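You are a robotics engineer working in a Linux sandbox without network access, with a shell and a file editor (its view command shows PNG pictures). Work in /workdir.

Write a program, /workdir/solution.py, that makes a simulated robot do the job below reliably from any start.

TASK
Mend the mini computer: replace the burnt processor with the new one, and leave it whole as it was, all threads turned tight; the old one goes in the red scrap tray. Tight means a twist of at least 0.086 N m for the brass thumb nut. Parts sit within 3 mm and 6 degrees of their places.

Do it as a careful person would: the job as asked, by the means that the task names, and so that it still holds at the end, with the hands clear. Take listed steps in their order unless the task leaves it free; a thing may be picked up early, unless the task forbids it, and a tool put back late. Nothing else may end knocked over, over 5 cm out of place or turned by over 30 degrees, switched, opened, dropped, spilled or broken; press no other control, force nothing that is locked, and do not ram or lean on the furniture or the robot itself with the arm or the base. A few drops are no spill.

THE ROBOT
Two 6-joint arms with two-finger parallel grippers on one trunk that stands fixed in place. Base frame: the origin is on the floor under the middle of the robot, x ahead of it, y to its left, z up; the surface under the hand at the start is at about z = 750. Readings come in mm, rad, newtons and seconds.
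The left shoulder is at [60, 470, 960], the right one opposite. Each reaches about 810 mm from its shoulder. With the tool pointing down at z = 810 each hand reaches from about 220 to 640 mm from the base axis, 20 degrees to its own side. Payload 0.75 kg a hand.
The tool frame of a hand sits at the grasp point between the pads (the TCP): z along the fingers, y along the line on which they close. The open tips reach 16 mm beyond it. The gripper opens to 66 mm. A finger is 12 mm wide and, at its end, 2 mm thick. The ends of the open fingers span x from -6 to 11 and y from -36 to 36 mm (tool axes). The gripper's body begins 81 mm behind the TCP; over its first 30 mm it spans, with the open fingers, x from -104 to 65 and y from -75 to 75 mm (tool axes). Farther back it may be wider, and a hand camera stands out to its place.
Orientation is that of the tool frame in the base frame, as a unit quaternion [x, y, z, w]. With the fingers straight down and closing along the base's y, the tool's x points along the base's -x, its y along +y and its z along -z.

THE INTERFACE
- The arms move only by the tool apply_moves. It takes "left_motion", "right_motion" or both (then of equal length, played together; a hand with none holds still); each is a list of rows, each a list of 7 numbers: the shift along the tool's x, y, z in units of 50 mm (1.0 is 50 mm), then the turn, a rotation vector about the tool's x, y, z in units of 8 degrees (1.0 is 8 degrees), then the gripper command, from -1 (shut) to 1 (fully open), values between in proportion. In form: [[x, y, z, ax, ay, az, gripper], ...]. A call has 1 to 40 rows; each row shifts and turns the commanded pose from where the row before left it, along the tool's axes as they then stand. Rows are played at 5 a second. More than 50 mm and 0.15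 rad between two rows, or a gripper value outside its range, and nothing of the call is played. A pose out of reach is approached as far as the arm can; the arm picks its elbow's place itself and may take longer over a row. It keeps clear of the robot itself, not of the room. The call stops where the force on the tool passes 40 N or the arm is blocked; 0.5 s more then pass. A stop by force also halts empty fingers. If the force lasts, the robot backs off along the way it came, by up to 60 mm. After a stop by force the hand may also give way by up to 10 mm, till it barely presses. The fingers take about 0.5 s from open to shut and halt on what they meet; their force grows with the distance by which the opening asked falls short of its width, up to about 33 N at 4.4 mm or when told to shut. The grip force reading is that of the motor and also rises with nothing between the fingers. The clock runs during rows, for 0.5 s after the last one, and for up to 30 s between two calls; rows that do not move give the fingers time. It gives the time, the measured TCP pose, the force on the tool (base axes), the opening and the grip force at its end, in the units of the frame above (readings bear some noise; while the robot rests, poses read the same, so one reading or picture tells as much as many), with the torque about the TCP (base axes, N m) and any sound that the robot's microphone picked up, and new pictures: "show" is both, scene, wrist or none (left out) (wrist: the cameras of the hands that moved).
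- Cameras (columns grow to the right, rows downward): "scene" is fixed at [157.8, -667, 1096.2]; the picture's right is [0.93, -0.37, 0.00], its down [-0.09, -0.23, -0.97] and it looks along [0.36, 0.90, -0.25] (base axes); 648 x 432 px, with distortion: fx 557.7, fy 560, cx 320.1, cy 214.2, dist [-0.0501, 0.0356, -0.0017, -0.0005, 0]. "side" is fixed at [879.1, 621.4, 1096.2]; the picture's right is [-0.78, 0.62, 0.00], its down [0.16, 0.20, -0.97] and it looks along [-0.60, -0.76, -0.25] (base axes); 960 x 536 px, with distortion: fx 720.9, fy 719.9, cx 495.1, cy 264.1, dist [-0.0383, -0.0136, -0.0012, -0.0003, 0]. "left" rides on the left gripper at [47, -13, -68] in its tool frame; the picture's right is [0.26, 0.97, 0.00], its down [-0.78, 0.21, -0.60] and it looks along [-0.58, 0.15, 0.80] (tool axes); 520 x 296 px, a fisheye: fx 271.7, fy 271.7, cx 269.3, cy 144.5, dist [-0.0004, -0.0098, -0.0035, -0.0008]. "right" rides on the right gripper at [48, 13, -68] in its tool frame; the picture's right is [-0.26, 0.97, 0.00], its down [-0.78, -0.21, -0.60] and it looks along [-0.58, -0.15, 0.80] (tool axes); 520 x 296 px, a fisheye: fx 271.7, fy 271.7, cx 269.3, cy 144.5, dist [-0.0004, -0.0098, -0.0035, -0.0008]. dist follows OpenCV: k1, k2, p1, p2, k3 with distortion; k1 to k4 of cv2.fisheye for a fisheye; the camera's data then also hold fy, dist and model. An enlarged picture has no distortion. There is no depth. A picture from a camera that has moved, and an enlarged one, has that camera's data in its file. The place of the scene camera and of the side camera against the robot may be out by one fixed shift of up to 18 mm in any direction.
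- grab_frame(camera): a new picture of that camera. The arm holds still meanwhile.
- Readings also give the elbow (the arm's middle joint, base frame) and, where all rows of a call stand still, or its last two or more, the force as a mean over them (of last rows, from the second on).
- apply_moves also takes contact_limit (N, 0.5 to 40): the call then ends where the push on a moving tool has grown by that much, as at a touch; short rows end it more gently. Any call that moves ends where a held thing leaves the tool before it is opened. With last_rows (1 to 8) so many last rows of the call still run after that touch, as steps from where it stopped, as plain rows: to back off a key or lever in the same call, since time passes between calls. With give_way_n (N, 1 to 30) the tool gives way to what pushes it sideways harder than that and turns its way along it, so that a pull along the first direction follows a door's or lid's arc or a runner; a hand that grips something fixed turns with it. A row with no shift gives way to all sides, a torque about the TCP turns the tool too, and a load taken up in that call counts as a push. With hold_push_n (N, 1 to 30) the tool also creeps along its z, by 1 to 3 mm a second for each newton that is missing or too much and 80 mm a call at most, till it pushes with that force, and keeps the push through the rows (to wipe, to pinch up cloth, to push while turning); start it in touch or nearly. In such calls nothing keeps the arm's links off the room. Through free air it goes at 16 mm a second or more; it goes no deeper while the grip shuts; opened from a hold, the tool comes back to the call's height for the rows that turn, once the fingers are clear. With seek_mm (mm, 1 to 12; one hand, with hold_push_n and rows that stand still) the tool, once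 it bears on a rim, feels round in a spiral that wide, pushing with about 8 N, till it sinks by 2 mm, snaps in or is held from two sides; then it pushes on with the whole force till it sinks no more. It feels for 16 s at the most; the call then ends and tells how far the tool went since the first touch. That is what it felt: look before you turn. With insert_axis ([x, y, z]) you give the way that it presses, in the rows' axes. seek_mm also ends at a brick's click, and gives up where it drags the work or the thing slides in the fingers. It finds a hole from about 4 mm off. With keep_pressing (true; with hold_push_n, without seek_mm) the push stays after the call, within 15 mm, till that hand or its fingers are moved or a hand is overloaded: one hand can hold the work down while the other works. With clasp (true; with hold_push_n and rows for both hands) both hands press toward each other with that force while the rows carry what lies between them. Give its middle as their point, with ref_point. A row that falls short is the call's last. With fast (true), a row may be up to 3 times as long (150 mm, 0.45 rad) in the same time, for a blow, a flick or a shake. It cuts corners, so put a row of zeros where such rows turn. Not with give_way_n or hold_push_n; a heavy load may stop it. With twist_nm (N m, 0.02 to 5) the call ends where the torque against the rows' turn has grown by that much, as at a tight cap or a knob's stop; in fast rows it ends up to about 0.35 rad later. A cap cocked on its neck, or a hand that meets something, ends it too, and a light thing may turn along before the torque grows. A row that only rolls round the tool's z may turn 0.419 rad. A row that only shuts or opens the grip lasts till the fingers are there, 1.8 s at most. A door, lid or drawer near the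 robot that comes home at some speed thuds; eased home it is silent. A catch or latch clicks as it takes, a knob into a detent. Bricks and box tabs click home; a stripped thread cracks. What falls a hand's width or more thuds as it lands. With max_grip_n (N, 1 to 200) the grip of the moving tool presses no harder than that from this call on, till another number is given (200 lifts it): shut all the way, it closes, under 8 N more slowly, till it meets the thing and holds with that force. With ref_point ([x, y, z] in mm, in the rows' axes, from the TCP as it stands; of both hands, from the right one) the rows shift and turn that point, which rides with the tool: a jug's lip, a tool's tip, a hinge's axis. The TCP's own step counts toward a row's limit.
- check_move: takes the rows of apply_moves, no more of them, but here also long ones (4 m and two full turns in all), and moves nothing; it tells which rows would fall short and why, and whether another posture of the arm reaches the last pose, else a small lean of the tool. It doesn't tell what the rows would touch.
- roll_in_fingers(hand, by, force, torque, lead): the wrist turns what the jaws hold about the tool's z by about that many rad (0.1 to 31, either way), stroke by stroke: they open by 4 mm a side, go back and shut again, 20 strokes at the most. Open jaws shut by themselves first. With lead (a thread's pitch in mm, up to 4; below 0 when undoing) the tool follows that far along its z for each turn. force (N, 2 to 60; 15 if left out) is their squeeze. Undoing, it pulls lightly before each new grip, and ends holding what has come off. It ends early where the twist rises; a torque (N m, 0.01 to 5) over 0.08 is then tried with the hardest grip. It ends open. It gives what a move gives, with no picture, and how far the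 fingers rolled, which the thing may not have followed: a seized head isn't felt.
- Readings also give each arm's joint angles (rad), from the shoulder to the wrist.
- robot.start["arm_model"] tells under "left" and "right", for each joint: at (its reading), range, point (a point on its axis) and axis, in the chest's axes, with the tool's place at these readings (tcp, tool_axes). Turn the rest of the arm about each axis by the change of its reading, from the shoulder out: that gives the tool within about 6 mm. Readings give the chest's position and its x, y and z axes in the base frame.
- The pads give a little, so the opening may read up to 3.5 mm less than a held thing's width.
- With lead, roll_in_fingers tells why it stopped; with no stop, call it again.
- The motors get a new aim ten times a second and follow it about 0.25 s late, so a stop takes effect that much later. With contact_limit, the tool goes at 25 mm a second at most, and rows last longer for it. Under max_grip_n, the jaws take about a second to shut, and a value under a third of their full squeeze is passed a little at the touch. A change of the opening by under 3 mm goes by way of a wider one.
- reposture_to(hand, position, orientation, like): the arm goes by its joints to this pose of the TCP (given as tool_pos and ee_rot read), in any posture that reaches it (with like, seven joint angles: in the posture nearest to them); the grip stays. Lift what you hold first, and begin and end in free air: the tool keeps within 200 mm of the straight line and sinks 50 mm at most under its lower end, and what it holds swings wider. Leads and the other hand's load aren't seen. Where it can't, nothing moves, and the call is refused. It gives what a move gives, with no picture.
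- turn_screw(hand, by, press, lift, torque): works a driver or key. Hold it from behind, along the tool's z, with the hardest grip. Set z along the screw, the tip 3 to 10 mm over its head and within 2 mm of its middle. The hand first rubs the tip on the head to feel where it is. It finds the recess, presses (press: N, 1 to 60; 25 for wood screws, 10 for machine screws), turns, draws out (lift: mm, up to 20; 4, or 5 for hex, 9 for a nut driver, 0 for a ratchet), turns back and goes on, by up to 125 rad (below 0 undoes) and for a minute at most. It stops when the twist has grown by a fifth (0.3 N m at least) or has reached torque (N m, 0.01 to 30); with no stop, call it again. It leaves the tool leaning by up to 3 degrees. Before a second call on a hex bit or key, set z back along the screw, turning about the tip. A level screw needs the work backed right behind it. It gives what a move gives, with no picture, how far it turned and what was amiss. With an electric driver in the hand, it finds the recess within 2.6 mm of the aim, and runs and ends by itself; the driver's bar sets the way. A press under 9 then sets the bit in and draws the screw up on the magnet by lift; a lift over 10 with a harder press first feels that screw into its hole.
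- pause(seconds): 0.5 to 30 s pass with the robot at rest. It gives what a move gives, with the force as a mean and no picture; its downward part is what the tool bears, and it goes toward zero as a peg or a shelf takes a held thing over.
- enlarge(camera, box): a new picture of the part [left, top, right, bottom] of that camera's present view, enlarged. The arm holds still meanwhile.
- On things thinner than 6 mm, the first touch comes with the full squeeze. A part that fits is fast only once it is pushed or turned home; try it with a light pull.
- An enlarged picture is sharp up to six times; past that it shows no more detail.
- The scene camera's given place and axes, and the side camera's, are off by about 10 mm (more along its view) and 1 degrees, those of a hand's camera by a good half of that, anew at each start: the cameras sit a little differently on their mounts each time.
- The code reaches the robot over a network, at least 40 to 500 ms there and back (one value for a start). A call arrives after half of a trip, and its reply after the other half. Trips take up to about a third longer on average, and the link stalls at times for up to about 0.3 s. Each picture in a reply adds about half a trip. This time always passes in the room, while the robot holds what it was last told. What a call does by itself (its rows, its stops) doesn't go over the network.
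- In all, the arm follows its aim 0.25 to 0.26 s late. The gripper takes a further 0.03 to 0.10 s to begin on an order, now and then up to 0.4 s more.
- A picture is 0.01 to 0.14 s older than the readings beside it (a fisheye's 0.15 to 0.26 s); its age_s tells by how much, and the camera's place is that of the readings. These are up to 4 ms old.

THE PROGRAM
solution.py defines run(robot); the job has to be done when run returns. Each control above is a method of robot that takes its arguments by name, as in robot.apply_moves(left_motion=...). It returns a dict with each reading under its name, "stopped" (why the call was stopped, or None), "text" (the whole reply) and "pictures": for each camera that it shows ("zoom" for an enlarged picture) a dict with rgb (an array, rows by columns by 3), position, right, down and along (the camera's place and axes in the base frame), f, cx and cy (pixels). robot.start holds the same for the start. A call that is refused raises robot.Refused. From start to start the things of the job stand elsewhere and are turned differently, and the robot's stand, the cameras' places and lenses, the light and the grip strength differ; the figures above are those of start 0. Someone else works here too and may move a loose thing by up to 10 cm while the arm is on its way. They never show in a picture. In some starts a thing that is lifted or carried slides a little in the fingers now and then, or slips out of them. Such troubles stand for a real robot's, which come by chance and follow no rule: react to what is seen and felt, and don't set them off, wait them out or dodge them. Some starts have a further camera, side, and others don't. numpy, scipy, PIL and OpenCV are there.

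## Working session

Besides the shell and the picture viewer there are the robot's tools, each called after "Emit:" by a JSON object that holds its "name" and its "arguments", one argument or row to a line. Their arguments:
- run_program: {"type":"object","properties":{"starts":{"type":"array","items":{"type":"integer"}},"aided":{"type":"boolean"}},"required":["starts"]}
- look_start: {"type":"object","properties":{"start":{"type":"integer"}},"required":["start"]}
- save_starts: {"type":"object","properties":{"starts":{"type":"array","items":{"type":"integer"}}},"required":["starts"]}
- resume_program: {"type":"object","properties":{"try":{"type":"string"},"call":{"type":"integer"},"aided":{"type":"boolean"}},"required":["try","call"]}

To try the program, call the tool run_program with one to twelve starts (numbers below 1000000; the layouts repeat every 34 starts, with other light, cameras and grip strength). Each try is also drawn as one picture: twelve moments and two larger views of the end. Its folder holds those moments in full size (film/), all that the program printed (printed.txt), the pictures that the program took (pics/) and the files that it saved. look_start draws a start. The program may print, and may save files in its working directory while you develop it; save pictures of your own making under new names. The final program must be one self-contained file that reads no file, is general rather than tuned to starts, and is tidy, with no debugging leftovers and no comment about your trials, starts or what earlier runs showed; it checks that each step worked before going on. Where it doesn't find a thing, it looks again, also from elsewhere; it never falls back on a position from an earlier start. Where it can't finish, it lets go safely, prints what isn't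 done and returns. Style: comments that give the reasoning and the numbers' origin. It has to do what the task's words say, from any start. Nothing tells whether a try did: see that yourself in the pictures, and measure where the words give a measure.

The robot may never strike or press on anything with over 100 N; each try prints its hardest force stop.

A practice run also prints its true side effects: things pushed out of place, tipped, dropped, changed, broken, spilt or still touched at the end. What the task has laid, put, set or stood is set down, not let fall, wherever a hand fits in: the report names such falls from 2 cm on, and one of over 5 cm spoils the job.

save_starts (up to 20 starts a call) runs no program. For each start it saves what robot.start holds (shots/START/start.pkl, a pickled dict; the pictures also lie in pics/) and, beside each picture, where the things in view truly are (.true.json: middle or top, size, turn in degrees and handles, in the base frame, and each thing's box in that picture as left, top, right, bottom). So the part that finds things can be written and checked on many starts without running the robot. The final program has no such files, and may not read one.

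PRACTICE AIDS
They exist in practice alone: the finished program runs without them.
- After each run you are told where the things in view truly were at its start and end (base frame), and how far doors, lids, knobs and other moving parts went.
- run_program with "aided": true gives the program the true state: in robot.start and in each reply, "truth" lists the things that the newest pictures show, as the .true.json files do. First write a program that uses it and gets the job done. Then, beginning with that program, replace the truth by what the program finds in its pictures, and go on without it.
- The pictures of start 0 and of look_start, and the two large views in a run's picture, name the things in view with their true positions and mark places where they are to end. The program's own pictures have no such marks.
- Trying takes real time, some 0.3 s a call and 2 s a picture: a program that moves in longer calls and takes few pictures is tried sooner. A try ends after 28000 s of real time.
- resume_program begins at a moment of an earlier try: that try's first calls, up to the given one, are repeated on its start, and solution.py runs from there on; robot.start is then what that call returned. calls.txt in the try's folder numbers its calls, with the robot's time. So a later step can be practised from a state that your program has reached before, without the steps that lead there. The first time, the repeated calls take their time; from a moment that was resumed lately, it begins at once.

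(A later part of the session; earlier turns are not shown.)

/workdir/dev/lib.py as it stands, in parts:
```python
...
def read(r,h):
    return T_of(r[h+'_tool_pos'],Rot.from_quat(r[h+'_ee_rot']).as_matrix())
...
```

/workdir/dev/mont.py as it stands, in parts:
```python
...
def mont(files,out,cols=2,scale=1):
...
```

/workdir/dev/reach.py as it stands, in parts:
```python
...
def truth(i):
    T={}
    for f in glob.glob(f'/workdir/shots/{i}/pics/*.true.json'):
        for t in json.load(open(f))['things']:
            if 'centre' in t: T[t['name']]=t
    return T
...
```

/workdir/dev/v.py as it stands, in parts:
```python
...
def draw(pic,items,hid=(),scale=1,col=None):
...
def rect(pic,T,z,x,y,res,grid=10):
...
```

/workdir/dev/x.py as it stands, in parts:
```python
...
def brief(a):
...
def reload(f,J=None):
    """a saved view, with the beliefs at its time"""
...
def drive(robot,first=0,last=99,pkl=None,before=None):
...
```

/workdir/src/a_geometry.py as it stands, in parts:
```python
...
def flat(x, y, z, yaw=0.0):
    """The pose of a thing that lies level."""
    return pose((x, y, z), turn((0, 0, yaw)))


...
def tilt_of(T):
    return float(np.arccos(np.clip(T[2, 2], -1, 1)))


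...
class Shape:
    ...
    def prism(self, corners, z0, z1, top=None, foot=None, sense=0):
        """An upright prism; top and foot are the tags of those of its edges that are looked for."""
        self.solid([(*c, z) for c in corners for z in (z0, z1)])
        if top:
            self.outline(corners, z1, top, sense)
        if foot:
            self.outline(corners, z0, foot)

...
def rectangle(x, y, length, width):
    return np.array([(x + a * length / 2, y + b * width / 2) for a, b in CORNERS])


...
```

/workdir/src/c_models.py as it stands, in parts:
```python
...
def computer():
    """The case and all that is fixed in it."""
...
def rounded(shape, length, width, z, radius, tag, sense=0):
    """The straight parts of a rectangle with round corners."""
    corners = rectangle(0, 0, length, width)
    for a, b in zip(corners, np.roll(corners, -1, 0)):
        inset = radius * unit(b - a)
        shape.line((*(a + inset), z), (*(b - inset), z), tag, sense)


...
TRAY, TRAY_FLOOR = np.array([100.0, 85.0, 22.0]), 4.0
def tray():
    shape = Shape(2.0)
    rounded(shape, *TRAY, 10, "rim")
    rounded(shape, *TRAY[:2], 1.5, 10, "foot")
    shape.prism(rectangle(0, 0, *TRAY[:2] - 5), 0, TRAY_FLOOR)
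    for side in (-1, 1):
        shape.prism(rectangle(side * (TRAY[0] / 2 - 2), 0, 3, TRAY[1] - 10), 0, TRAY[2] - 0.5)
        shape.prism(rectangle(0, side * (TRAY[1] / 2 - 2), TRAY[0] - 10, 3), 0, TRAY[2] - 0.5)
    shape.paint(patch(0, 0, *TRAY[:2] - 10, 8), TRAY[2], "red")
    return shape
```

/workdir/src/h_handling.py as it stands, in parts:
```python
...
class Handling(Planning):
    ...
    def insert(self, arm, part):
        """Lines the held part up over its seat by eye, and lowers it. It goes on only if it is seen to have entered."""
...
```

```bash
cd /workdir; cat src/g_planning.py src/h_handling.py src/i_job.py
```

```text
# ----------------------------------------------------------------------------
# Choosing places
# ----------------------------------------------------------------------------

REACH = 585.0       # from the shoulder, fingers straight down and high enough to carry a part over the posts


def tipped(lean):
    """A tool that stands on its fingertips at the origin, leaning so that they point away from the robot."""
    return pointing_down((0, 0, 0), 0, -lean) @ pose((-TIP_X, 0, -TIP))


def placed(points, x, y, yaw):
    """The points of a thing (n by 2) for each of many poses."""
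    c, s = np.cos(yaw)[:, None], np.sin(yaw)[:, None]
    return np.stack([x[:, None] + c * points[:, 0] - s * points[:, 1], y[:, None] + s * points[:, 0] + c * points[:, 1]], -1)


class Planning(Looking):
    def stud_reach(self, x, y, yaw):
        studs = placed(np.array([(-STUD_X, 0), (STUD_X, 0)]), *np.atleast_1d(x, y, yaw))
        return self.left.distance(studs).max(1)

    def slide_goal(self, cost):
        """The pose that the computer can be slid to in a straight line, at the least cost(x, y, yaw) and well clear of all."""
        room = self.bench.room([(thing, 8 if thing is self.rest else 0) for thing in self.standing(self.computer)])
        start = np.r_[self.computer.T[:2, 3], yaw_of(self.computer.T)]
        shifts = np.arange(-240, 241, 6.0)
        steps = np.stack(np.meshgrid(shifts, shifts, np.arange(-45, 46, 5) * DEG), -1).reshape(-1, 3)
        costs = cost(*(start + steps).T)
        cheap = np.argsort(costs)[:20000]
        steps, costs, outline = steps[cheap], costs[cheap], border(*CASE, 17)
        clearance = np.array([room(placed(outline, *(start + share * steps).T)).min(1) for share in np.linspace(0, 1, 8)])
        best = np.argmin(costs + 0.6 * (np.maximum(14 - clearance, 0) ** 2).sum(0))
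        if clearance[:, best].min() < min(0, clearance[0, best] - 4):
            raise Trouble("there is no room to slide the computer")
        x, y, yaw = start + steps[best]
        return flat(x, y, self.bench.height, yaw)

    def work_place(self):
        """Nuts can be turned only with the fingers straight down; turning drags the computer by up to 15 mm."""
        (x0, y0), yaw0 = self.computer.T[:2, 3], yaw_of(self.computer.T)
        return self.slide_goal(lambda x, y, yaw: np.hypot(x - x0, y - y0) + 70 * np.abs(yaw - yaw0)
                               + 4 * np.maximum(self.stud_reach(x, y, yaw) - (REACH - 25), 0))

    def bare_places(self, arm, part, twists, cost):
        """Level poses for the held part with bare bench round it and the fingers, the cheapest by cost(places) first."""
        room = self.bench.room([(thing, 18 if thing is self.computer else 8) for thing in self.standing(part)])
        x, y, twist = (a.ravel() for a in np.meshgrid(np.arange(280, 640, 8.0), np.arange(-300, 760, 8.0), twists))
        yaw = np.arctan2(y - arm.chain.shoulder[1], x - arm.chain.shoulder[0]) + twist - heading(inv(part.local))
        clearance = room(placed(patch(0, 0, max(part.size[0], 26), part.opening + 10, 14), x, y, yaw)).min(1)
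        costs = cost(np.c_[x, y]) + 25 * np.abs(twist) - 3 * np.minimum(clearance, 22)
        for k in np.argsort(costs):
            if clearance[k] >= 6 and np.isfinite(costs[k]):
                yield flat(x[k], y[k], self.bench.height, yaw[k])

    def holding(self, arm, part, place):
        """The tool pose that puts the held part at the place, or None. Beyond REACH the part is tipped onto its near edge."""
        for lean in np.arange(0, 26, 5) * DEG:      # at 25 degrees a processor's middle is 8 mm up
            R = turn(lean * np.cross((*unit(place[:2, 3] - arm.chain.shoulder[:2]), 0), (0, 0, 1)))
            T = pose(place[:3, 3], R @ place[:3, :3])
            T = raised(T, place[2, 3] - apply(T, part.underside())[:, 2].min()) @ inv(part.local)
            if arm.joints_for(T) is not None and arm.joints_for(raised(T, 45)) is not None:
                return T
        return None

    def first_fit(self, arm, part, places):
        for place, _ in zip(places, range(400)):
            T = self.holding(arm, part, place)
            if T is not None and self.headroom(arm, T, -99, margin=5, gap=4) <= 0:
                return place
        raise Trouble(f"there is no room to set {part.name} down")

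    def parking(self, arm, part):
        """A place near the computer, but not on the way back to where the computer stood."""
        way = np.linspace(self.computer.T[:2, 3], self.home[:2, 3], 5)

        def cost(places):
            apart = np.linalg.norm(places[:, None] - way, axis=-1).min(1)
            reach = arm.distance(places)
            return np.where((reach > 280) & (reach < REACH - 25) & (apart > 120 + part.size[0] / 2), apart + 0.3 * reach, np.inf)

        return self.first_fit(arm, part, self.bare_places(arm, part, np.arange(-80, 81, 20) * DEG, cost))

    def hand_over(self, arm, part):
        """A place that both arms reach with as little lean as can be."""
        def cost(places):
            reach = np.maximum(self.left.distance(places), self.right.distance(places))
            return np.where(reach < REACH + 90, 2 * np.maximum(reach, REACH - 20), np.inf)

        return self.first_fit(arm, part, self.bare_places(arm, part, np.arange(-30, 31, 15) * DEG, cost))

    def grip_among(self, arm, grips, places, lift=30):
        """Of the grips (lists for ever more lean), the one that the arm reaches at all places with the least twist."""
        for choice in grips:
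            good = [grip for grip in choice
                    if all(arm.joints_for(raised(T @ grip, height)) is not None for T in places for height in (0, lift))]
            if good:
                return min(good, key=lambda grip: max(abs(arm.twist(T @ grip)) for T in places))
        raise Trouble(f"the {arm.side} arm can't reach to {places[0][:3, 3].round()}")


# ----------------------------------------------------------------------------
# Taking, putting, sliding and screwing
# ----------------------------------------------------------------------------

STROKE = 2.7        # the wrist rolls to 3.05 rad either way
WALL = 3.2


class Handling(Planning):
    def seat_of(self, part, height=0.0):
        return self.computer.T @ raised(part.seat, height)

    def misfit(self, part):
        """How far the part lies beside its seat (at its worst corner), how high above it, and how tilted."""
        T = inv(self.seat_of(part)) @ part.T
        corners = np.zeros((1, 3)) if part.round else np.c_[rectangle(0, 0, *part.size[:2] * 0.85), np.zeros(4)]
        return np.linalg.norm((apply(T, corners) - corners)[:, :2], axis=1).max(), T[2, 3], tilt_of(T)

    def check(self, arm, *things):
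        """Looks at the things, with the computer if they ride on it."""
        if things[0].carrier is self.computer:
            things = (self.computer, *things)
        if not self.see(arm, *things):
            raise Trouble(f"{things[-1].name} isn't seen where it should be")

    def approach(self, arm, thing, grip, clear, beside):
        """Brings the open fingers to just over the grip (a tool pose in the thing's frame); from clear up they touch nothing."""
        self.travel(arm, raised(thing.T @ grip, clear + 22))
        self.check(arm, thing)
        for _ in range(3):
            arm.settle(raised(thing.T @ grip, clear + 4), beside, 3)
            self.check(arm, thing)
            if np.hypot(*(arm.T - thing.T @ grip)[:2, 3]) < beside + 0.3:
                break

    def grip_on(self, arm, part):
        """Where to grip a part: across its y, from the side that suits the wrist both here and at the seat."""
        step = part.period if part.round or (part is self.old and part.carrier is None) else np.pi
        leans = np.arange(0, 21, 5) * DEG if part is self.old and part.carrier is None else [0]
        grips = [[flat(0, 0, 0, yaw) @ pose((part.grip[0], 0, part.grip[1] + 4 * np.sin(lean))) @ tipped(lean)
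                  for yaw in np.arange(0, 2 * np.pi - 0.01, step)] for lean in leans]
        return self.grip_among(arm, grips, [part.T] if part.round or part is self.old else [part.T, self.seat_of(part)])

    def take(self, arm, part):
        """Grips a part and lifts it clear of its pins or guides."""
        chip = part in (self.old, self.new)
        seated = part.carrier is self.computer
        # In the socket the fingertips have to land on its ledge, which ends 2.8 mm beyond the processor.
        arm.opening = 42 if chip and seated else part.opening
        grip = self.grip_on(arm, part)
        self.approach(arm, part, grip, part.size[2] - part.grip[1], 1.2 if chip and seated else 1.6)
        goal = part.T @ grip
        if chip and (seated or part.T[2, 3] < self.bench.height + REST_HEIGHT / 2):
            arm.bear_down(goal)         # it is only 4 mm thick: the fingertips go right down to what it lies on
        else:
            arm.settle(goal, 2, 0.9 if chip else 1.6, touching=True)
        if arm.T[2, 3] - goal[2, 3] > 2.4:
            raise Trouble(f"the fingers didn't get down beside {part.name}")
        arm.grip(0)
        if not part.fits(arm.gap):
            raise Trouble(f"the fingers didn't close on {part.name}")
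        part.put(part.T, arm)
        arm.move(raised(arm.T, part.catch + 7 if seated else 12), speed=25, touching=True)
        self.check(arm, part)

    def let_go(self, arm, part, carrier):
        part.put(part.T, carrier)
        arm.grip(part.opening)
        arm.move(raised(arm.T, part.size[2] - part.grip[1] + 15), speed=50)
        self.check(arm, part)

    def set_down(self, arm, part, choose):
        """Sets the held part down at choose(arm, part), asked again once the place has been seen from close by."""
        place = choose(arm, part)
        for _ in range(4):
            self.travel(arm, raised(self.holding(arm, part, place), 26))
            view = self.view(arm)
            if not self.spot(view, part):
                raise Trouble(f"{part.name} isn't seen in the fingers")
            self.bench.note(self.behind(view), anew=True)
            if self.bench.room([])(apply(place, part.underside())).min() > 0:
                break
            place = choose(arm, part)
        self.lower(arm, part, place)

    def lower(self, arm, part, place):
        goal = self.holding(arm, part, place)
        if goal is None:
            raise Trouble(f"the {arm.side} arm can't reach the place for {part.name}")
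        arm.move(raised(goal, 5), speed=60)
        if arm.bear_down(goal) > 6:
            raise Trouble(f"something is in the way of {part.name}")
        part.put(flat(*part.T[:2, 3], min(part.T[2, 3], place[2, 3] + 1), yaw_of(part.T)), arm)
        self.let_go(arm, part, None)

    def insert(self, arm, part):
        """Lines the held part up over its seat by eye, and lowers it. It goes on only if it is seen to have entered."""
        def tool(height):
            if not part.round:
                return self.seat_of(part, height) @ inv(part.local)
            T = self.seat_of(part, height)
            return T @ flat(0, 0, 0, -arm.twist(T @ inv(part.local))) @ inv(part.local)

        self.travel(arm, tool(part.catch + 14))
        self.check(arm, self.computer, part)
        for _ in range(10):
            arm.settle(tool(part.catch + 4), 0.8 * part.play, 2, tries=4)
            self.check(arm, self.computer, part)
            if self.misfit(part)[0] > part.play:
                continue
            arm.move(tool(part.catch - 4), speed=20, touching=True)
            self.check(arm, self.computer, part)
            beside, height, _ = self.misfit(part)
            if beside < part.play + 0.5 and height < max(part.catch - 1.2, 3.2):
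                break
            arm.move(raised(arm.T, 8), speed=30)
        else:
            raise Trouble(f"{part.name} doesn't go onto its seat")
        for depth in (3, 6, 10):
            if height < part.stops + 1.5 and part is not self.bracket or depth > 3 and height < part.stops + 1.5:
                break
            arm.move(tool(part.stops - depth), speed=20, touching=True)
            self.check(arm, self.computer, part)
            height = self.misfit(part)[1]

    def slide(self, goal):
        """Draws the computer over the bench by a long wall of its case, gripped between the sockets and a corner."""
        arm, computer = self.left, self.computer
        sites = [flat(a * 63, b * (CASE[1] - WALL) / 2, BOARD + 3) for a, b in CORNERS]
        site = min(sites, key=lambda site: max(arm.distance((T @ site)[:3, 3]) for T in (computer.T, goal)))
        grips = [[site @ flat(0, 0, 4 * np.sin(lean), yaw) @ tipped(lean) for yaw in (0, np.pi)] for lean in np.arange(0, 31, 5) * DEG]
        grip = self.grip_among(arm, grips, [computer.T, goal], 75)
        arm.opening = 14
        self.approach(arm, computer, grip, RIM - BOARD - 3, 1.8)
        arm.settle(computer.T @ grip, 2, 1.3, touching=True)
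        arm.grip(0)
        if not 0.8 < arm.gap < WALL + 1:
            raise Trouble("the fingers didn't close on the case's wall")
        held = inv(arm.T) @ computer.T
        try:
            arm.move(*[between(level(computer.T), goal, share) @ inv(held) for share in np.linspace(0.1, 1, 10)], speed=45, touching=True)
        finally:
            computer.put(flat(*(arm.T @ held)[:2, 3], self.bench.height, yaw_of(arm.T @ held)))
        arm.grip(14)
        arm.move(raised(arm.T, 40), speed=60)
        self.check(arm, computer)

    def grip_nut(self, arm, nut, roll):
        """With the fingers open round a nut: rolls to the start of a stroke, centres the wrist's axis on it, and grips."""
        arm.insist(arm.roll(roll))
        self.check(arm, nut)
        goal = self.computer.T @ pointing_down(nut.local[:3, 3] + (0, 0, nut.grip[1] + TIP), heading(inv(self.computer.T) @ arm.T))
        off = arm.T[:3, 3] - goal[:3, 3]
        if np.hypot(*off[:2]) > 1.0 or abs(off[2]) > 1.6:
            arm.settle(goal, 1.0, 1.6, tries=4)
        arm.grip(0)
        if not nut.fits(arm.gap):
            raise Trouble("the fingers didn't close on the thumb nut")

    def around_nut(self, arm, nut):
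        arm.opening = nut.opening
        grip = self.grip_on(arm, nut)
        self.approach(arm, nut, grip, nut.size[2] - nut.grip[1], 1.6)
        arm.settle(nut.T @ grip, 2, 1.6, touching=True)

    def unscrew(self, arm, nut):
        """Turns a nut off its stud, and ends holding it. A stroke raises it by 0.6 mm."""
        self.around_nut(arm, nut)
        for _ in range(16):
            self.grip_nut(arm, nut, STROKE)
            nearly_free = self.misfit(nut)[1] > nut.stops - 0.1
            arm.insist(arm.roll(-STROKE))
            if nearly_free:
                low = arm.T
                nut.put(nut.T, arm)
                arm.move(raised(low, 6), speed=20, touching=True)
                self.check(arm, self.computer, nut)
                if self.misfit(nut)[1] > nut.stops + 2:
                    return arm.move(raised(arm.T, nut.catch), speed=25, touching=True)
                arm.move(low, speed=20, touching=True)
                nut.put(self.seat_of(nut, nut.stops - 0.5), self.computer)
            arm.grip(nut.opening)
        raise Trouble("the thumb nut doesn't come off")

    def tighten(self, arm, nut):
        """With the fingers open round a nut on its stud: turns it down until the twist rises."""
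        for _ in range(14):
            self.grip_nut(arm, nut, -STROKE)
            stopped = arm.roll(STROKE, twist_nm=0.06)
            if stopped and "torque" in stopped and self.misfit(nut)[1] < 2.3:
                arm.roll(min(arm.rolled + 0.2, 3.0), 0.05)
                arm.grip(nut.opening)
                arm.move(raised(arm.T, 22), speed=50)
                return self.check(arm, nut)
            arm.grip(nut.opening)
        raise Trouble("the thumb nut doesn't get tight")


# ----------------------------------------------------------------------------
# The job
# ----------------------------------------------------------------------------

class Repair(Handling):
    def __init__(self, robot):
        super().__init__(robot)
        self.home = None        # where the computer stood
        self.corner = None      # the corner of the socket that the yellow triangle belongs in
        self.ready = set()      # the arms whose errors have been measured

    def get_ready(self):
        for arm in (self.right, self.left):
            self.learn_eye(arm)
        self.withdraw(self.right)
        self.find(self.left, self.computer, 3)
        self.calibrate(self.left, 3)
        self.ready.add(self.left)
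        self.survey(self.left)
        self.home = self.computer.T

    def bring_near(self):
        """Slides the computer to where the left hand can turn both nuts."""
        for _ in range(3):
            start = self.computer.T
            if self.stud_reach(*start[:2, 3], yaw_of(start)) < REACH - 5:
                return
            self.slide(self.work_place())
            if np.linalg.norm(self.computer.T[:2, 3] - start[:2, 3]) > 60:
                self.calibrate(self.left, 0.7)      # the arm's errors change with its posture
        raise Trouble("the computer can't be brought within reach")

    def slide_back(self):
        (x0, y0), yaw0 = self.home[:2, 3], yaw_of(self.home)

        def astray(x, y, yaw):
            return np.hypot(x - x0, y - y0) + 100 * np.abs(wrap(yaw - yaw0))

        for tries in range(3):
            if astray(*self.computer.T[:2, 3], yaw_of(self.computer.T)) < 25 + 8 * tries:
                return
            self.slide(self.slide_goal(lambda *place: 3 * astray(*place)))
        raise Trouble("the computer isn't back in its place")

    def take_out(self, part):
        arm = self.left
        if part.carrier is self.computer:
            self.unscrew(arm, part) if part.round else self.take(arm, part)
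        if part.carrier is arm:
            self.set_down(arm, part, self.parking)

    def read_corner(self, part):
        """Looks at a processor from straight above, where its yellow triangle shows whichever way it lies."""
        arm = self.left
        arm.opening = FULL_OPENING
        for distance, swing in ((150, 0), (170, 0.6), (170, -0.6)):
            self.gaze(arm, part.middle, distance, swing, 10 * DEG)
            view = self.view(arm)
            if part.carrier is self.computer:
                self.spot(view, self.computer)
            if self.spot(view, part):
                corner = self.marked_corner(view, part)
                if corner is not None:
                    return corner
        raise Trouble(f"the mark on {part.name} isn't seen")

    def note_corner(self):
        self.corner = self.read_corner(self.old)

    def put_in(self, part):
        arm = self.left
        if part.carrier is not arm and not self.sits(part):
            if part is self.new:
                part.local = part.local @ flat(0, 0, 0, (self.read_corner(part) - self.corner) * np.pi / 2)
            self.take(arm, part)
        if part.carrier is arm:
            self.insert(arm, part)
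            if part.round:
                part.put(part.T, self.computer)
                arm.grip(part.opening)
                return self.tighten(arm, part)
            self.let_go(arm, part, self.computer)
        elif part.round:
            self.around_nut(arm, part)
            return self.tighten(arm, part)
        if not self.sits(part):
            raise Trouble(f"{part.name} doesn't sit in its place")

    def sits(self, part):
        if part.carrier is not self.computer:
            return False
        beside, height, tilt = self.misfit(part)
        return beside < 2.2 and height < part.stops + 1.6 and tilt < 4 * DEG

    def scrap(self):
        """Puts the burnt processor in the tray. Where no arm reaches both, it changes hands by way of the bench."""
        part = self.old
        if not self.tray.known:
            self.find(self.switch_to(self.right), self.tray)
        arm = min((self.left, self.right), key=lambda arm: max(arm.distance(self.tray.middle), REACH + 30))
        other = self.right if arm is self.left else self.left
        if part.carrier is other or (part.carrier is None and arm.distance(part.middle) > max(REACH, other.distance(part.middle))
                                     and not self.handed_over):
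            self.switch_to(other)
            if part.carrier is not other:
                self.take(other, part)
            self.set_down(other, part, self.hand_over)
            self.handed_over = True
        self.switch_to(arm)
        if part.carrier is not arm:
            self.take(arm, part)
        self.gaze(arm, self.tray.middle, 200)
        self.check(arm, self.tray, part)
        place = flat(*self.tray.T[:2, 3], self.bench.height + TRAY_FLOOR, arm.bearing(self.tray.middle) - heading(inv(part.local)))
        self.travel(arm, raised(self.holding(arm, part, place), 32))
        self.check(arm, part)
        self.lower(arm, part, place)
        if np.abs(apply(inv(self.tray.T), part.middle)[:2]).max() > 30:
            raise Trouble(f"{part.name} isn't in the tray")

    handed_over = False

    def switch_to(self, arm):
        """Clears the other arm out of the way, and measures this one's errors if that is still to do."""
        other = self.right if arm is self.left else self.left
        if abs(other.T[1, 3]) < 400:
            self.withdraw(other)
        if arm not in self.ready:
            self.calibrate(arm, 3, anchored=True)
            self.ready.add(arm)
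        return arm

    def recover(self, arm, part):
        raise Trouble("no recovery")

    def attempt(self, step, *parts):
        return step(*parts)

    def steps(self):
        parts = [self.bracket, *self.nuts, self.bar, self.sink]
        steps = [("find the computer and the new processor", self.get_ready), ("bring the computer within reach", self.bring_near)]
        steps += [(f"take out {part.name}", self.take_out, part) for part in parts]
        steps += [("note how the processor lies", self.note_corner), (f"take out {self.old.name}", self.take_out, self.old)]
        steps += [(f"put in {part.name}", self.put_in, part) for part in (self.new, *parts[::-1])]
        return steps + [("slide the computer back", self.slide_back), (f"put {self.old.name} in the tray", self.scrap)]
```

```bash
cd /workdir; cat dev/x.py dev/v.py dev/mont.py dev/reach.py; ls dev runs | head -80
```

```text
"""dev harness: logging wrappers round the real program"""
from v import *
import v as _v, os, json, time, functools, traceback
LOG=open('log.txt','a') if os.path.basename(os.path.dirname(os.getcwd()))=='runs' else sys.stdout
depth=[0]
def log(*a): print(' '*depth[0]+' '.join(str(x) for x in a),file=LOG,flush=True)
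class Rec:
    def __init__(s,robot): s.robot=robot; s.start=robot.start; s.n=0; s.t=0; s.Refused=robot.Refused; s.truth=robot.start.get('truth'); s.pics=0
    def __getattr__(s,name):
        f=getattr(s.robot,name)
        def call(**k):
            r=f(**k); s.n+=1; s.t=r.get('time_s',s.t); s.pics+=name in('enlarge','grab_frame')
            if r.get('truth'): s.truth=r['truth']
            extra=[l[:200] for l in r['text'].split('\n') if not l.startswith(('time_s','left_','right_','stops so far','chest','left joints','right joints'))]
            if extra and name not in('enlarge','grab_frame'): log('##',s.n,name,{a:b for a,b in k.items() if 'motion' not in a},extra)
            return r
        return call
def tr(robot,*names): return [(t['name'][:9],t['centre'],t['yaw'],t['tilt']) for t in robot.truth or [] if 'yaw' in t and 'centre' in t and any(n in t['name'] for n in names)]
def brief(a):
    if isinstance(a,Thing): return a.name[4:] if a.name[0]=='t' else 'nut%d'%(a.seat[0,3]>0)
    if isinstance(a,Arm): return a.side[0].upper()
    if isinstance(a,np.ndarray) and a.shape==(4,4): return '%s@%.0f'%(a[:3,3].round(1),(yaw_of(a) if a[2,2]>0 else heading(a))/DEG)
    if isinstance(a,(View,Fit)): return type(a).__name__
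    if isinstance(a,float): return '%.2f'%a
    if isinstance(a,(tuple,list)): return '('+','.join(brief(x) for x in a)+')'
    if callable(a): return getattr(a,'__name__','f')
    return str(a)
def six(g): return '%s %s'%(g[:3].round(1),(g[3:]/DEG).round(1))
def wrapm(cls,name,make):
    for c in cls.__mro__:
        if name in c.__dict__: setattr(c,name,functools.wraps(c.__dict__[name])(make(c.__dict__[name]))); return
def traced(f):
    def g(s,*a,**k):
        log('>',s.robot.n,'t%.0f'%s.robot.t,f.__name__,*map(brief,a),*['%s=%s'%(x,brief(y)) for x,y in k.items()]); depth[0]+=1
        try: r=f(s,*a,**k)
        except Trouble as e: log('TROUBLE',e); raise
        finally: depth[0]-=1
        if r is not None: log('<',f.__name__,brief(r))
        return r
    return g
PEND=[None]; SAVE=dict(views=True,pickles=True)
def flush():
    if PEND[0]:
        n,v,items=PEND[0]; PEND[0]=None
        im=draw(v.picture,[(sh,inv(v.camera)@T) for sh,T in items],[(a,inv(v.camera)@b) for a,b,_ in v.hiders])
        cv2.putText(im,str(n),(3,15),0,.5,(0,255,255)); cv2.imwrite('%03d_v.jpg'%n,im[...,::-1],[cv2.IMWRITE_JPEG_QUALITY,88])
def state_of(J): 
    c=copy.copy(J); c.robot=None; return c
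def dump(J,f,extra):
    r=J.robot; J.robot=J.left.robot=J.right.robot=None
    keep=[(a,a.reply,a.lens.maps) for a in(J.left,J.right)]
    for a,_,_ in keep: a.reply={k:x for k,x in a.reply.items() if k not in('pictures','truth','arm_model')}; a.lens.maps={}
    try: pickle.dump((r.n,J,extra),open(f,'wb'))
    finally:
        J.robot=J.left.robot=J.right.robot=r
        for a,x,m in keep: a.reply=x
def viewing(f):
    def g(s,arm,*a,**k):
        flush(); v=f(s,arm,*a,**k); PEND[0]=(s.robot.n,v,[]); s.robot.seen=v
        if SAVE['pickles']:
            p=v.picture; pickle.dump(dict(jpg=cv2.imencode('.png',p.rgb)[1],lens={k:getattr(p,k) for k in('f','centre','model','dist','cast')},camera=v.camera,tool=arm.T,gap=arm.gap,side=arm.side,q=arm.q,
              things=[(t.local,s.things.index(t.carrier) if isinstance(t.carrier,Thing) else t.carrier and t.carrier.side) for t in s.things],truth=s.robot.truth,bench=s.bench.height),open('%03d_v.pkl'%s.robot.n,'wb'))
        return v
    return g
def fitting(f):
    def g(s,view,thing,T,shift,angle,but=()):
        t=time.process_time(); r=f(s,view,thing,T,shift,angle,but); more=''
        if isinstance(thing.carrier,Arm): more='hand '+six(gap_between(inv(pointing_down((0,0,0))),inv(thing.carrier.T)@r.T))
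        if isinstance(thing,Part) and s.computer.known and np.linalg.norm((inv(s.computer.T@thing.seat)@r.T)[:3,3])<40:
            D=inv(s.computer.T@thing.seat)@r.T; more+=' SEAT %s tilt %.1f yaw %.1f'%(D[:3,3].round(1),tilt_of(D)/DEG,0 if thing.round else yaw_of(D)/DEG)
        if thing is s.computer: more='at '+brief(r.T)
        log(s.robot.n,'fit',brief(thing),'%.2f/%d'%(r.score,r.count),'' if r.good else 'BAD',six(gap_between(T,r.T)),more,'%.1fs'%(time.process_time()-t))
        if PEND[0] and PEND[0][1].picture is view.picture: PEND[0][2].append((s.whole(thing,but),r.T))
        return r
    return g
def moving(f):
    def g(a,*goals,**k):
        try: return f(a,*goals,**k)
        finally:
            r=a.reply; e=a.T[:3,3]-goals[-1][:3,3]
            log(a.robot.n,'move',brief(goals[-1]),'err',e.round(1),(turn_of(a.T[:3,:3]@goals[-1][:3,:3].T)/DEG).round(1),'F',r[a.side+'_force'],*(['gap',a.gap] if a.opening==0 else []))
    return g
def gripping(f):
    def g(a,o):
        z=a.T[:3,3]; f(a,o); log(a.robot.n,'grip',o,'->',a.gap,'moved',(a.T[:3,3]-z).round(1))
    return g
def rolling(f):
    def g(a,*x,**k):
        r=f(a,*x,**k); log(a.robot.n,'roll',*map(brief,x),k,'-> %.3f'%a.rolled,a.reply[a.side+'_torque'],'gap',a.gap); return r
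    return g
def calibrating(f):
    def g(s,arm,*a,**k):
        try: return f(s,arm,*a,**k)
        finally: log('offsets',arm.offsets/DEG,brief(s.computer.T))
    return g
def searching(f):
    def g(*a,**k):
        t=time.process_time(); r=f(*a,**k); log('search',[(brief(T),round(x,2)) for T,x in r],'%.1fs'%(time.process_time()-t)); return r
    return g
def locating(f):
    def g(views,shape,*a,**k):
        r=f(views,shape,*a,**k)
        if 'finger' in shape.tags: log('fingers %.2f'%r.score,six(gap_between(np.eye(4),r.T)))
        return r
    return g
def keeping(f):
    def g(s,*a,**k):
        dump(s,'job_%03d.pkl'%s.robot.n,None); return f(s,*a,**k)
    return g
def instrument():
    top=_v.__dict__.get('Repair',Looking)
    wrapm(top,'view',viewing); wrapm(top,'overview',viewing); wrapm(top,'fit',fitting); wrapm(top,'calibrate',calibrating)
    wrapm(Arm,'move',moving); wrapm(Arm,'grip',gripping); wrapm(Arm,'roll',rolling)
    _v.search=searching(_v.search); _v.locate=locating(_v.locate)
    for n in 'learn_eye calibrate hunt find survey withdraw take set_down let_go insert unscrew tighten slide scrap recover attempt parking work_place hand_over marked_corner press_home'.split(): wrapm(top,n,traced)
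    wrapm(top,'attempt',keeping)
def job(robot,f):
    robot.n,s,_=pickle.load(open(f,'rb')); s.robot=s.left.robot=s.right.robot=robot
    for a in(s.left,s.right): a.take(robot.start)
    return s
def reload(f,J=None):
    """a saved view, with the beliefs at its time"""
    d=pickle.load(open(f,'rb')); L=d['lens']
    p=Picture(dict(rgb=cv2.imdecode(d['jpg'],1),f=L['f'][0],fy=L['f'][1],cx=L['centre'][0],cy=L['centre'][1],model=L['model'],dist=L['dist'],right=[1,0,0],down=[0,1,0],along=[0,0,1],position=[0,0,0]),L['cast'])
    class Rb: start=pickle.load(open('/workdir/shots/0/start.pkl','rb')); n=0; t=0
    J=J or _v.__dict__.get('Repair',Looking)(Rb); J.bench.height=d['bench']
    class A(Arm):
        def __init__(s): s.side=d['side']
        T=d['tool']
    hand=A()
    for t,(local,c) in zip(J.things,d['things']): t.local=local; t.carrier=J.things[c] if isinstance(c,int) else c and hand
    return J,View(p,d['camera'],[(fingers(d['gap']),d['tool'],1.0)]),d
def bench_map(J,scale=2):
    b=J.bench; im=np.repeat((b.wood*200).astype(np.uint8)[...,None],3,2); im[b.beyond,2]=255
    for t in J.standing(): im[b.under(t,0),:2]=(255,0)
    return cv2.resize(im[::-1,::-1],None,fx=scale,fy=scale,interpolation=cv2.INTER_NEAREST)
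def drive(robot,first=0,last=99,pkl=None,before=None):
    instrument(); robot=Rec(robot); J=job(robot,pkl) if pkl else Repair(robot); t0=time.time(); robot.t=robot.start['time_s']
    try:
        if before: before(J)
        for k,(name,step,*a) in list(enumerate(J.steps()))[first:last]:
            log('=== step',k,name,'call',robot.n,'t',robot.t); J.attempt(step,*a)
            if k==0: cv2.imwrite('map.png',bench_map(J)[...,::-1])
        dump(J,'job_%03d.pkl'%robot.n,None); print('done')
    except Exception: print('step',k,name,traceback.format_exc().split('\n')[-2]); log(traceback.format_exc())
    flush(); print('sim',robot.t,'pics',robot.pics,'real %.0f'%(time.time()-t0))
    return J
import sys,glob,pickle; sys.path.insert(0,'/workdir/dev')
for f in sorted(glob.glob('/workdir/src/[a-y]_*.py')): exec(compile(open(f).read(),f,'exec'),globals())
from mont import mont
def draw(pic,items,hid=(),scale=1,col=None):
    im=cv2.resize(pic.rgb,None,fx=scale,fy=scale,interpolation=cv2.INTER_CUBIC)
    cols=[(255,0,0),(0,255,255),(255,255,0),(255,0,255),(0,255,0),(255,128,0)]
    for k,(sh,T) in enumerate(items):
        P,t,st=sh.edges(inv(T)[:3,3]); V=apply(T,P); ok=np.ones(len(P),bool)
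        for s2,T2 in list(items)+list(hid): ok&=~s2.hides(inv(T2)[:3,3],apply(inv(T2),V))
        u=pic.project(V); ok&=pic.holds(u,0)
        for p in (u[ok]+.5)*scale-.5: cv2.circle(im,(int(p[0]*16+.5),int(p[1]*16+.5)),int(16*.6),col or cols[k%6],-1,cv2.LINE_AA,4)
    return im
def rect(pic,T,z,x,y,res,grid=10):
    X,Y=np.meshgrid(np.arange(x[0],x[1],res),np.arange(y[1],y[0],-res))
    u=pic.project(apply(T,np.stack([X,Y,0*X+z],-1))); im=pic.sample(u,pic.rgb); im[~pic.holds(u,0)]=0
    if grid:
        o=im.copy()
        for g in range(int(np.ceil(x[0]/grid))*grid,int(x[1]),grid):
            c=round((g-x[0])/res); cv2.line(o,(c,0),(c,o.shape[0]),(255,255,0),1); cv2.putText(im,str(g),(c+1,10),0,.35,(255,255,0)); cv2.putText(o,str(g),(c+1,10),0,.35,(255,255,0))
        for g in range(int(np.ceil(y[0]/grid))*grid,int(y[1]),grid):
            c=round((y[1]-g)/res); cv2.line(o,(0,c),(o.shape[1],c),(255,255,0),1); cv2.putText(im,str(g),(0,c-1),0,.35,(255,255,0)); cv2.putText(o,str(g),(0,c-1),0,.35,(255,255,0))
        im=cv2.addWeighted(im,.7,o,.3,0)
    return im
def pnp(pic,P,u,T0):
    from scipy.optimize import least_squares
    r=least_squares(lambda s:(pic.project(apply(nudge(T0,s),P))-u).ravel(),np.zeros(6),x_scale=[1,1,1,.01,.01,.01])
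    return nudge(T0,r.x),np.abs(r.fun).max()
def rd(r,h): return pose(r[h+'_tool_pos'],Rotation.from_quat(r[h+'_ee_rot']).as_matrix())
np.set_printoptions(precision=2,suppress=True,linewidth=200)
import sys
from PIL import Image
def mont(files,out,cols=2,scale=1):
    ims=[Image.open(f).convert('RGB') if isinstance(f,str) else Image.fromarray(f) for f in files]
    ims=[i.resize((int(i.width*scale),int(i.height*scale)),Image.LANCZOS) for i in ims]
    w=max(i.width for i in ims); rows=[ims[k:k+cols] for k in range(0,len(ims),cols)]
    H=[max(i.height for i in r) for r in rows]
    M=Image.new('RGB',(w*cols,sum(H))); y=0
    for r,h in zip(rows,H):
        for k,i in enumerate(r): M.paste(i,(k*w,y))
        y+=h
    M.save(out)
if __name__=='__main__':
    mont(sys.argv[3:],'/tmp/m.png',int(sys.argv[1]),float(sys.argv[2]))
import json,glob,numpy as np
def truth(i):
    T={}
    for f in glob.glob(f'/workdir/shots/{i}/pics/*.true.json'):
        for t in json.load(open(f))['things']:
            if 'centre' in t: T[t['name']]=t
    return T
if __name__=='__main__':
  S={'L':np.array([60,470]),'R':np.array([60,-470])}
  for i in range(34):
    T=truth(i); c=np.array(T['opened mini computer']['centre'][:2]); y=np.radians(T['opened mini computer']['yaw']); u=np.array([np.cos(y),np.sin(y)])
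    f=lambda p:'%4d/%4d'%tuple(np.linalg.norm(np.array(p[:2])-S[k]) for k in 'LR')
    n1,n2=c+46*u,c-46*u
    best=lambda p:min(np.linalg.norm(np.array(p[:2])-S[k]) for k in 'LR')
    print('%2d'%i,c,'%4d'%np.degrees(y),'centre',f(c),' nutR',f(n1),' nutL',f(n2),' new',f(T['new processor']['centre']),' tray',f(T['red scrap tray']['centre']), ' best: %d %d %d'%(best(c),best(n1),best(n2)))
dev:
__pycache__
geomfit.py
lib.py
m0.py
mont.py
plot.py
reach.py
top.py
v.py
x.py

runs:
003_start0
004_start0
005_start0
006_start0
007_start0
008_start13
008_start33
008_start4
009_start13
010_start13
011_start13
012_start13
013_start13
014_start13
015_start13
016_start13
017_start13
018_start13
019_start13
020_start13
021_start13
022_start13
023_start19
023_start3
023_start31
```

View /workdir/start0/pics/000_scene.png

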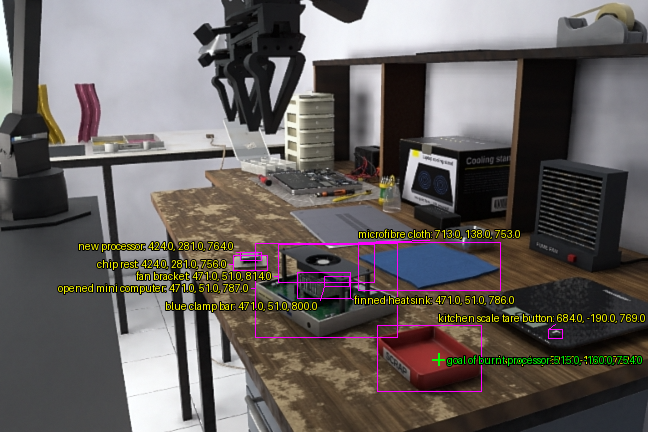

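```bash
cd /workdir; grep -n "scrap tray" runs/023_start*/log.txt | head -30; ls runs/023_start3 | head -50; grep -h "scrap" runs/023_start3/printed.txt | head
```

```text
runs/023_start3/log.txt:36: > 23 t35 hunt L View scrap tray (366.70,-12.64) 260
runs/023_start3/log.txt:38:  24 fit scrap tray 0.67/216  [  2.1  -4.3 -17.8] [-2.3  2.5 -1.1]  0.9s
runs/023_start31/log.txt:36: > 23 t34 hunt L View scrap tray (331.83,124.38) 260
runs/023_start31/log.txt:38:  24 fit scrap tray 0.85/216  [  3.4  -1.4 -12.4] [ 0.6 -0.5  0.2]  0.3s
007_v.jpg
007_v.pkl
008_v.jpg
008_v.pkl
010_v.jpg
010_v.pkl
012_v.jpg
012_v.pkl
014_v.jpg
014_v.pkl
016_v.jpg
016_v.pkl
018_v.jpg
018_v.pkl
020_v.jpg
020_v.pkl
021_v.jpg
021_v.pkl
022_v.jpg
022_v.pkl
023_v.jpg
023_v.pkl
024_v.jpg
024_v.pkl
026_v.jpg
026_v.pkl
027_v.jpg
027_v.pkl
028_v.jpg
028_v.pkl
029_v.jpg
029_v.pkl
031_v.jpg
031_v.pkl
032_v.jpg
032_v.pkl
034_v.jpg
034_v.pkl
036_v.jpg
036_v.pkl
038_v.jpg
038_v.pkl
calls.txt
film
film.png
job_038.pkl
log.txt
map.png
pics
printed.txt
[('computer', '[456.7  77.4 747.8]@-148'), ('new processor', '[409.1 262.8 762.1]@12'), ('chip rest', '[409.1 262.8 750.1]@12'), ('scrap tray', '[ 476.8 -160.9  730. ]@-1')]
```

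```bash
cd /workdir; cat > /tmp/t.py <<'E'
import sys; sys.path.insert(0,'/workdir/dev')
from x import *
from reach import truth
ims=[]
for s in (3,31):
    J,v,d=reload(f'runs/023_start{s}/024_v.pkl')
    t=truth(s)['red scrap tray']; print(t)
    print(brief(J.computer.T), truth(s)['opened mini computer']['centre'], J.bench.height)
    ims.append(v.picture.rgb)
    T=flat(*t['centre'][:2],J.bench.height,np.radians(t['yaw']))
    ims.append(rect(v.picture,inv(v.camera)@T,22,(-75,75),(-70,70),.25))
mont(ims,'/tmp/m.png',2,1)
E
python /tmp/t.py
```

```text
{'name': 'red scrap tray', 'centre': [465.0, -160.0, 761.0], 'size': [100.0, 85.0, 22.0], 'yaw': -90.0, 'tilt': 0, 'foot_top_z': [750.0, 772.0], 'box': [50, 39, 107, 90]}
[456.7  77.4 747.8]@-148 [452.0, 75.0, 787.0] 747.7968947915224
{'name': 'red scrap tray', 'centre': [433.0, 13.0, 761.0], 'size': [100.0, 85.0, 22.0], 'yaw': 40.0, 'tilt': 0, 'foot_top_z': [750.0, 772.0], 'box': [-2, -14, 74, 71]}
[421.8 214.4 751.4]@-90 [410.0, 211.0, 787.0] 751.3881974448419
```

View /tmp/m.png

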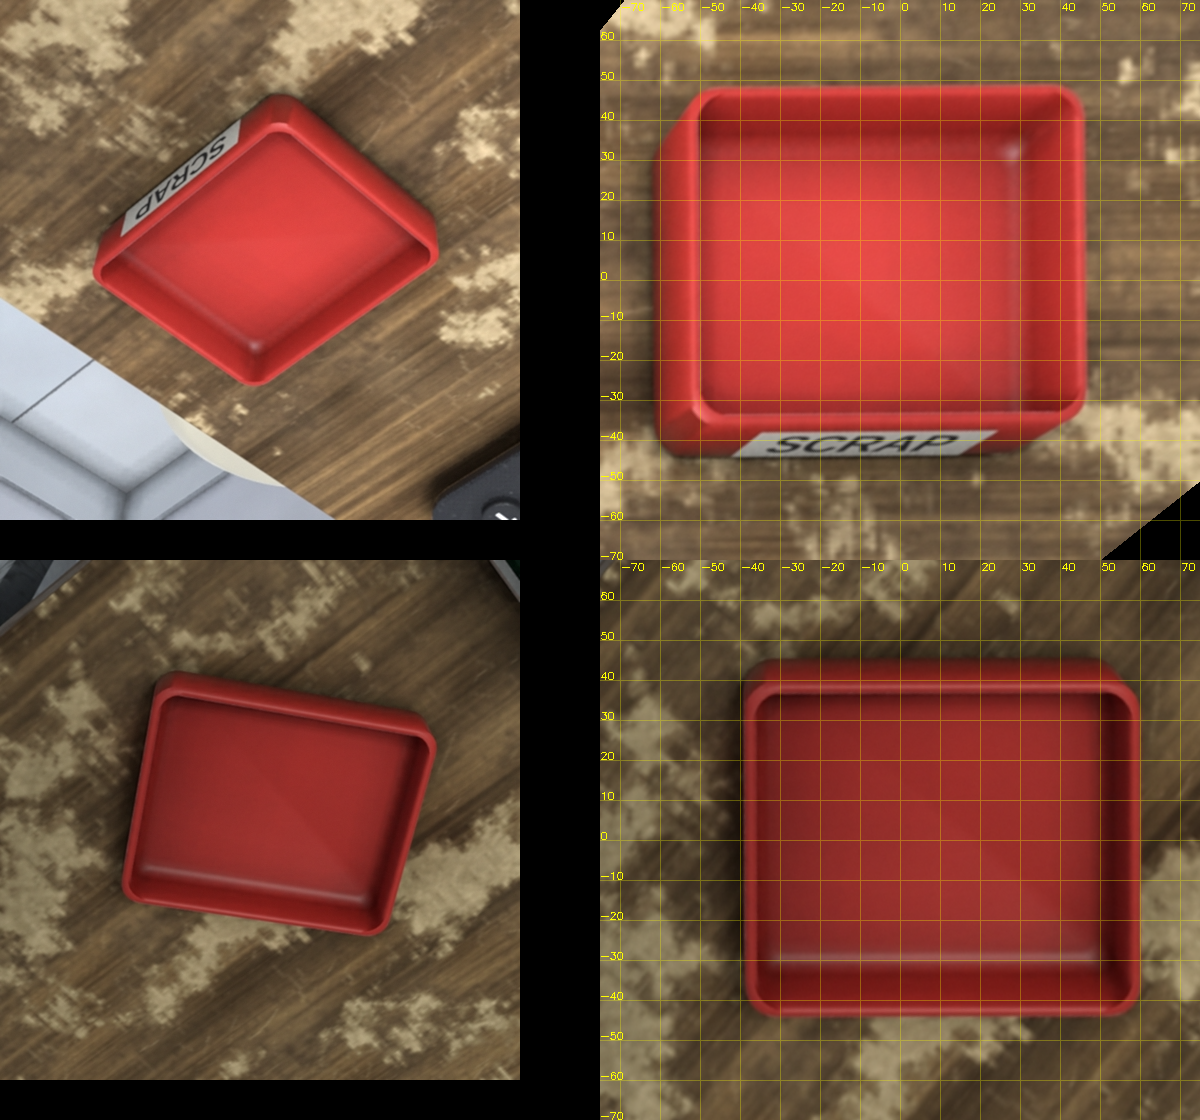

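```bash
cd /workdir; python - <<'E'
import re
p='src/c_models.py'; s=open(p).read()
s=s.replace('''    rounded(shape, *TRAY, 10, "rim")
''','''    rounded(shape, *TRAY - (0.6, 0.6, 1), 10, "rim")
    rounded(shape, *TRAY - (5.6, 5.6, 0.6), 8, "rim", -1)
''').replace('''shape.prism(rectangle(side * (TRAY[0] / 2 - 2), 0, 3, TRAY[1] - 10), 0, TRAY[2] - 0.5)''','''shape.prism(rectangle(side * (TRAY[0] / 2 - 1.5), 0, 2, TRAY[1] - 10), 0, TRAY[2] - 1)''').replace('''shape.prism(rectangle(0, side * (TRAY[1] / 2 - 2), TRAY[0] - 10, 3), 0, TRAY[2] - 0.5)''','''shape.prism(rectangle(0, side * (TRAY[1] / 2 - 1.5), TRAY[0] - 10, 2), 0, TRAY[2] - 1)''')
open(p,'w').write(s)
E
cat > /tmp/t.py <<'E'
import sys; sys.path.insert(0,'/workdir/dev')
from x import *
from reach import truth
ims=[]
for s in (3,31):
    J,v,d=reload(f'runs/023_start{s}/024_v.pkl')
    t=truth(s)['red scrap tray']
    T=flat(*t['centre'][:2],J.bench.height,np.radians(t['yaw']))
    f=J.fit(v,J.tray,T,(7,7,5),(1,1,5)); print(f.score,f.count,brief(f.T),tilt_of(f.T)/DEG,J.bench.height)
    ims.append(draw(v.picture,[(J.tray.shape,inv(v.camera)@f.T)]))
mont(ims,'/tmp/m.png',2,1)
E
python /tmp/t.py
```

```text
0.8126396627576591 358 [ 471.2 -156.4  749. ]@-89 0.39466967897943644 747.7968947915224
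0.7673828494237187 358 [443.7  17.5 749.6]@40 0.7757212561494625 751.3881974448419
```

```bash
cd /workdir; cat > solution.py <<'E'
import sys; sys.path.insert(0,'/workdir/dev')
from x import *
def run(robot): drive(robot)
E
```

```text
(no output)
```

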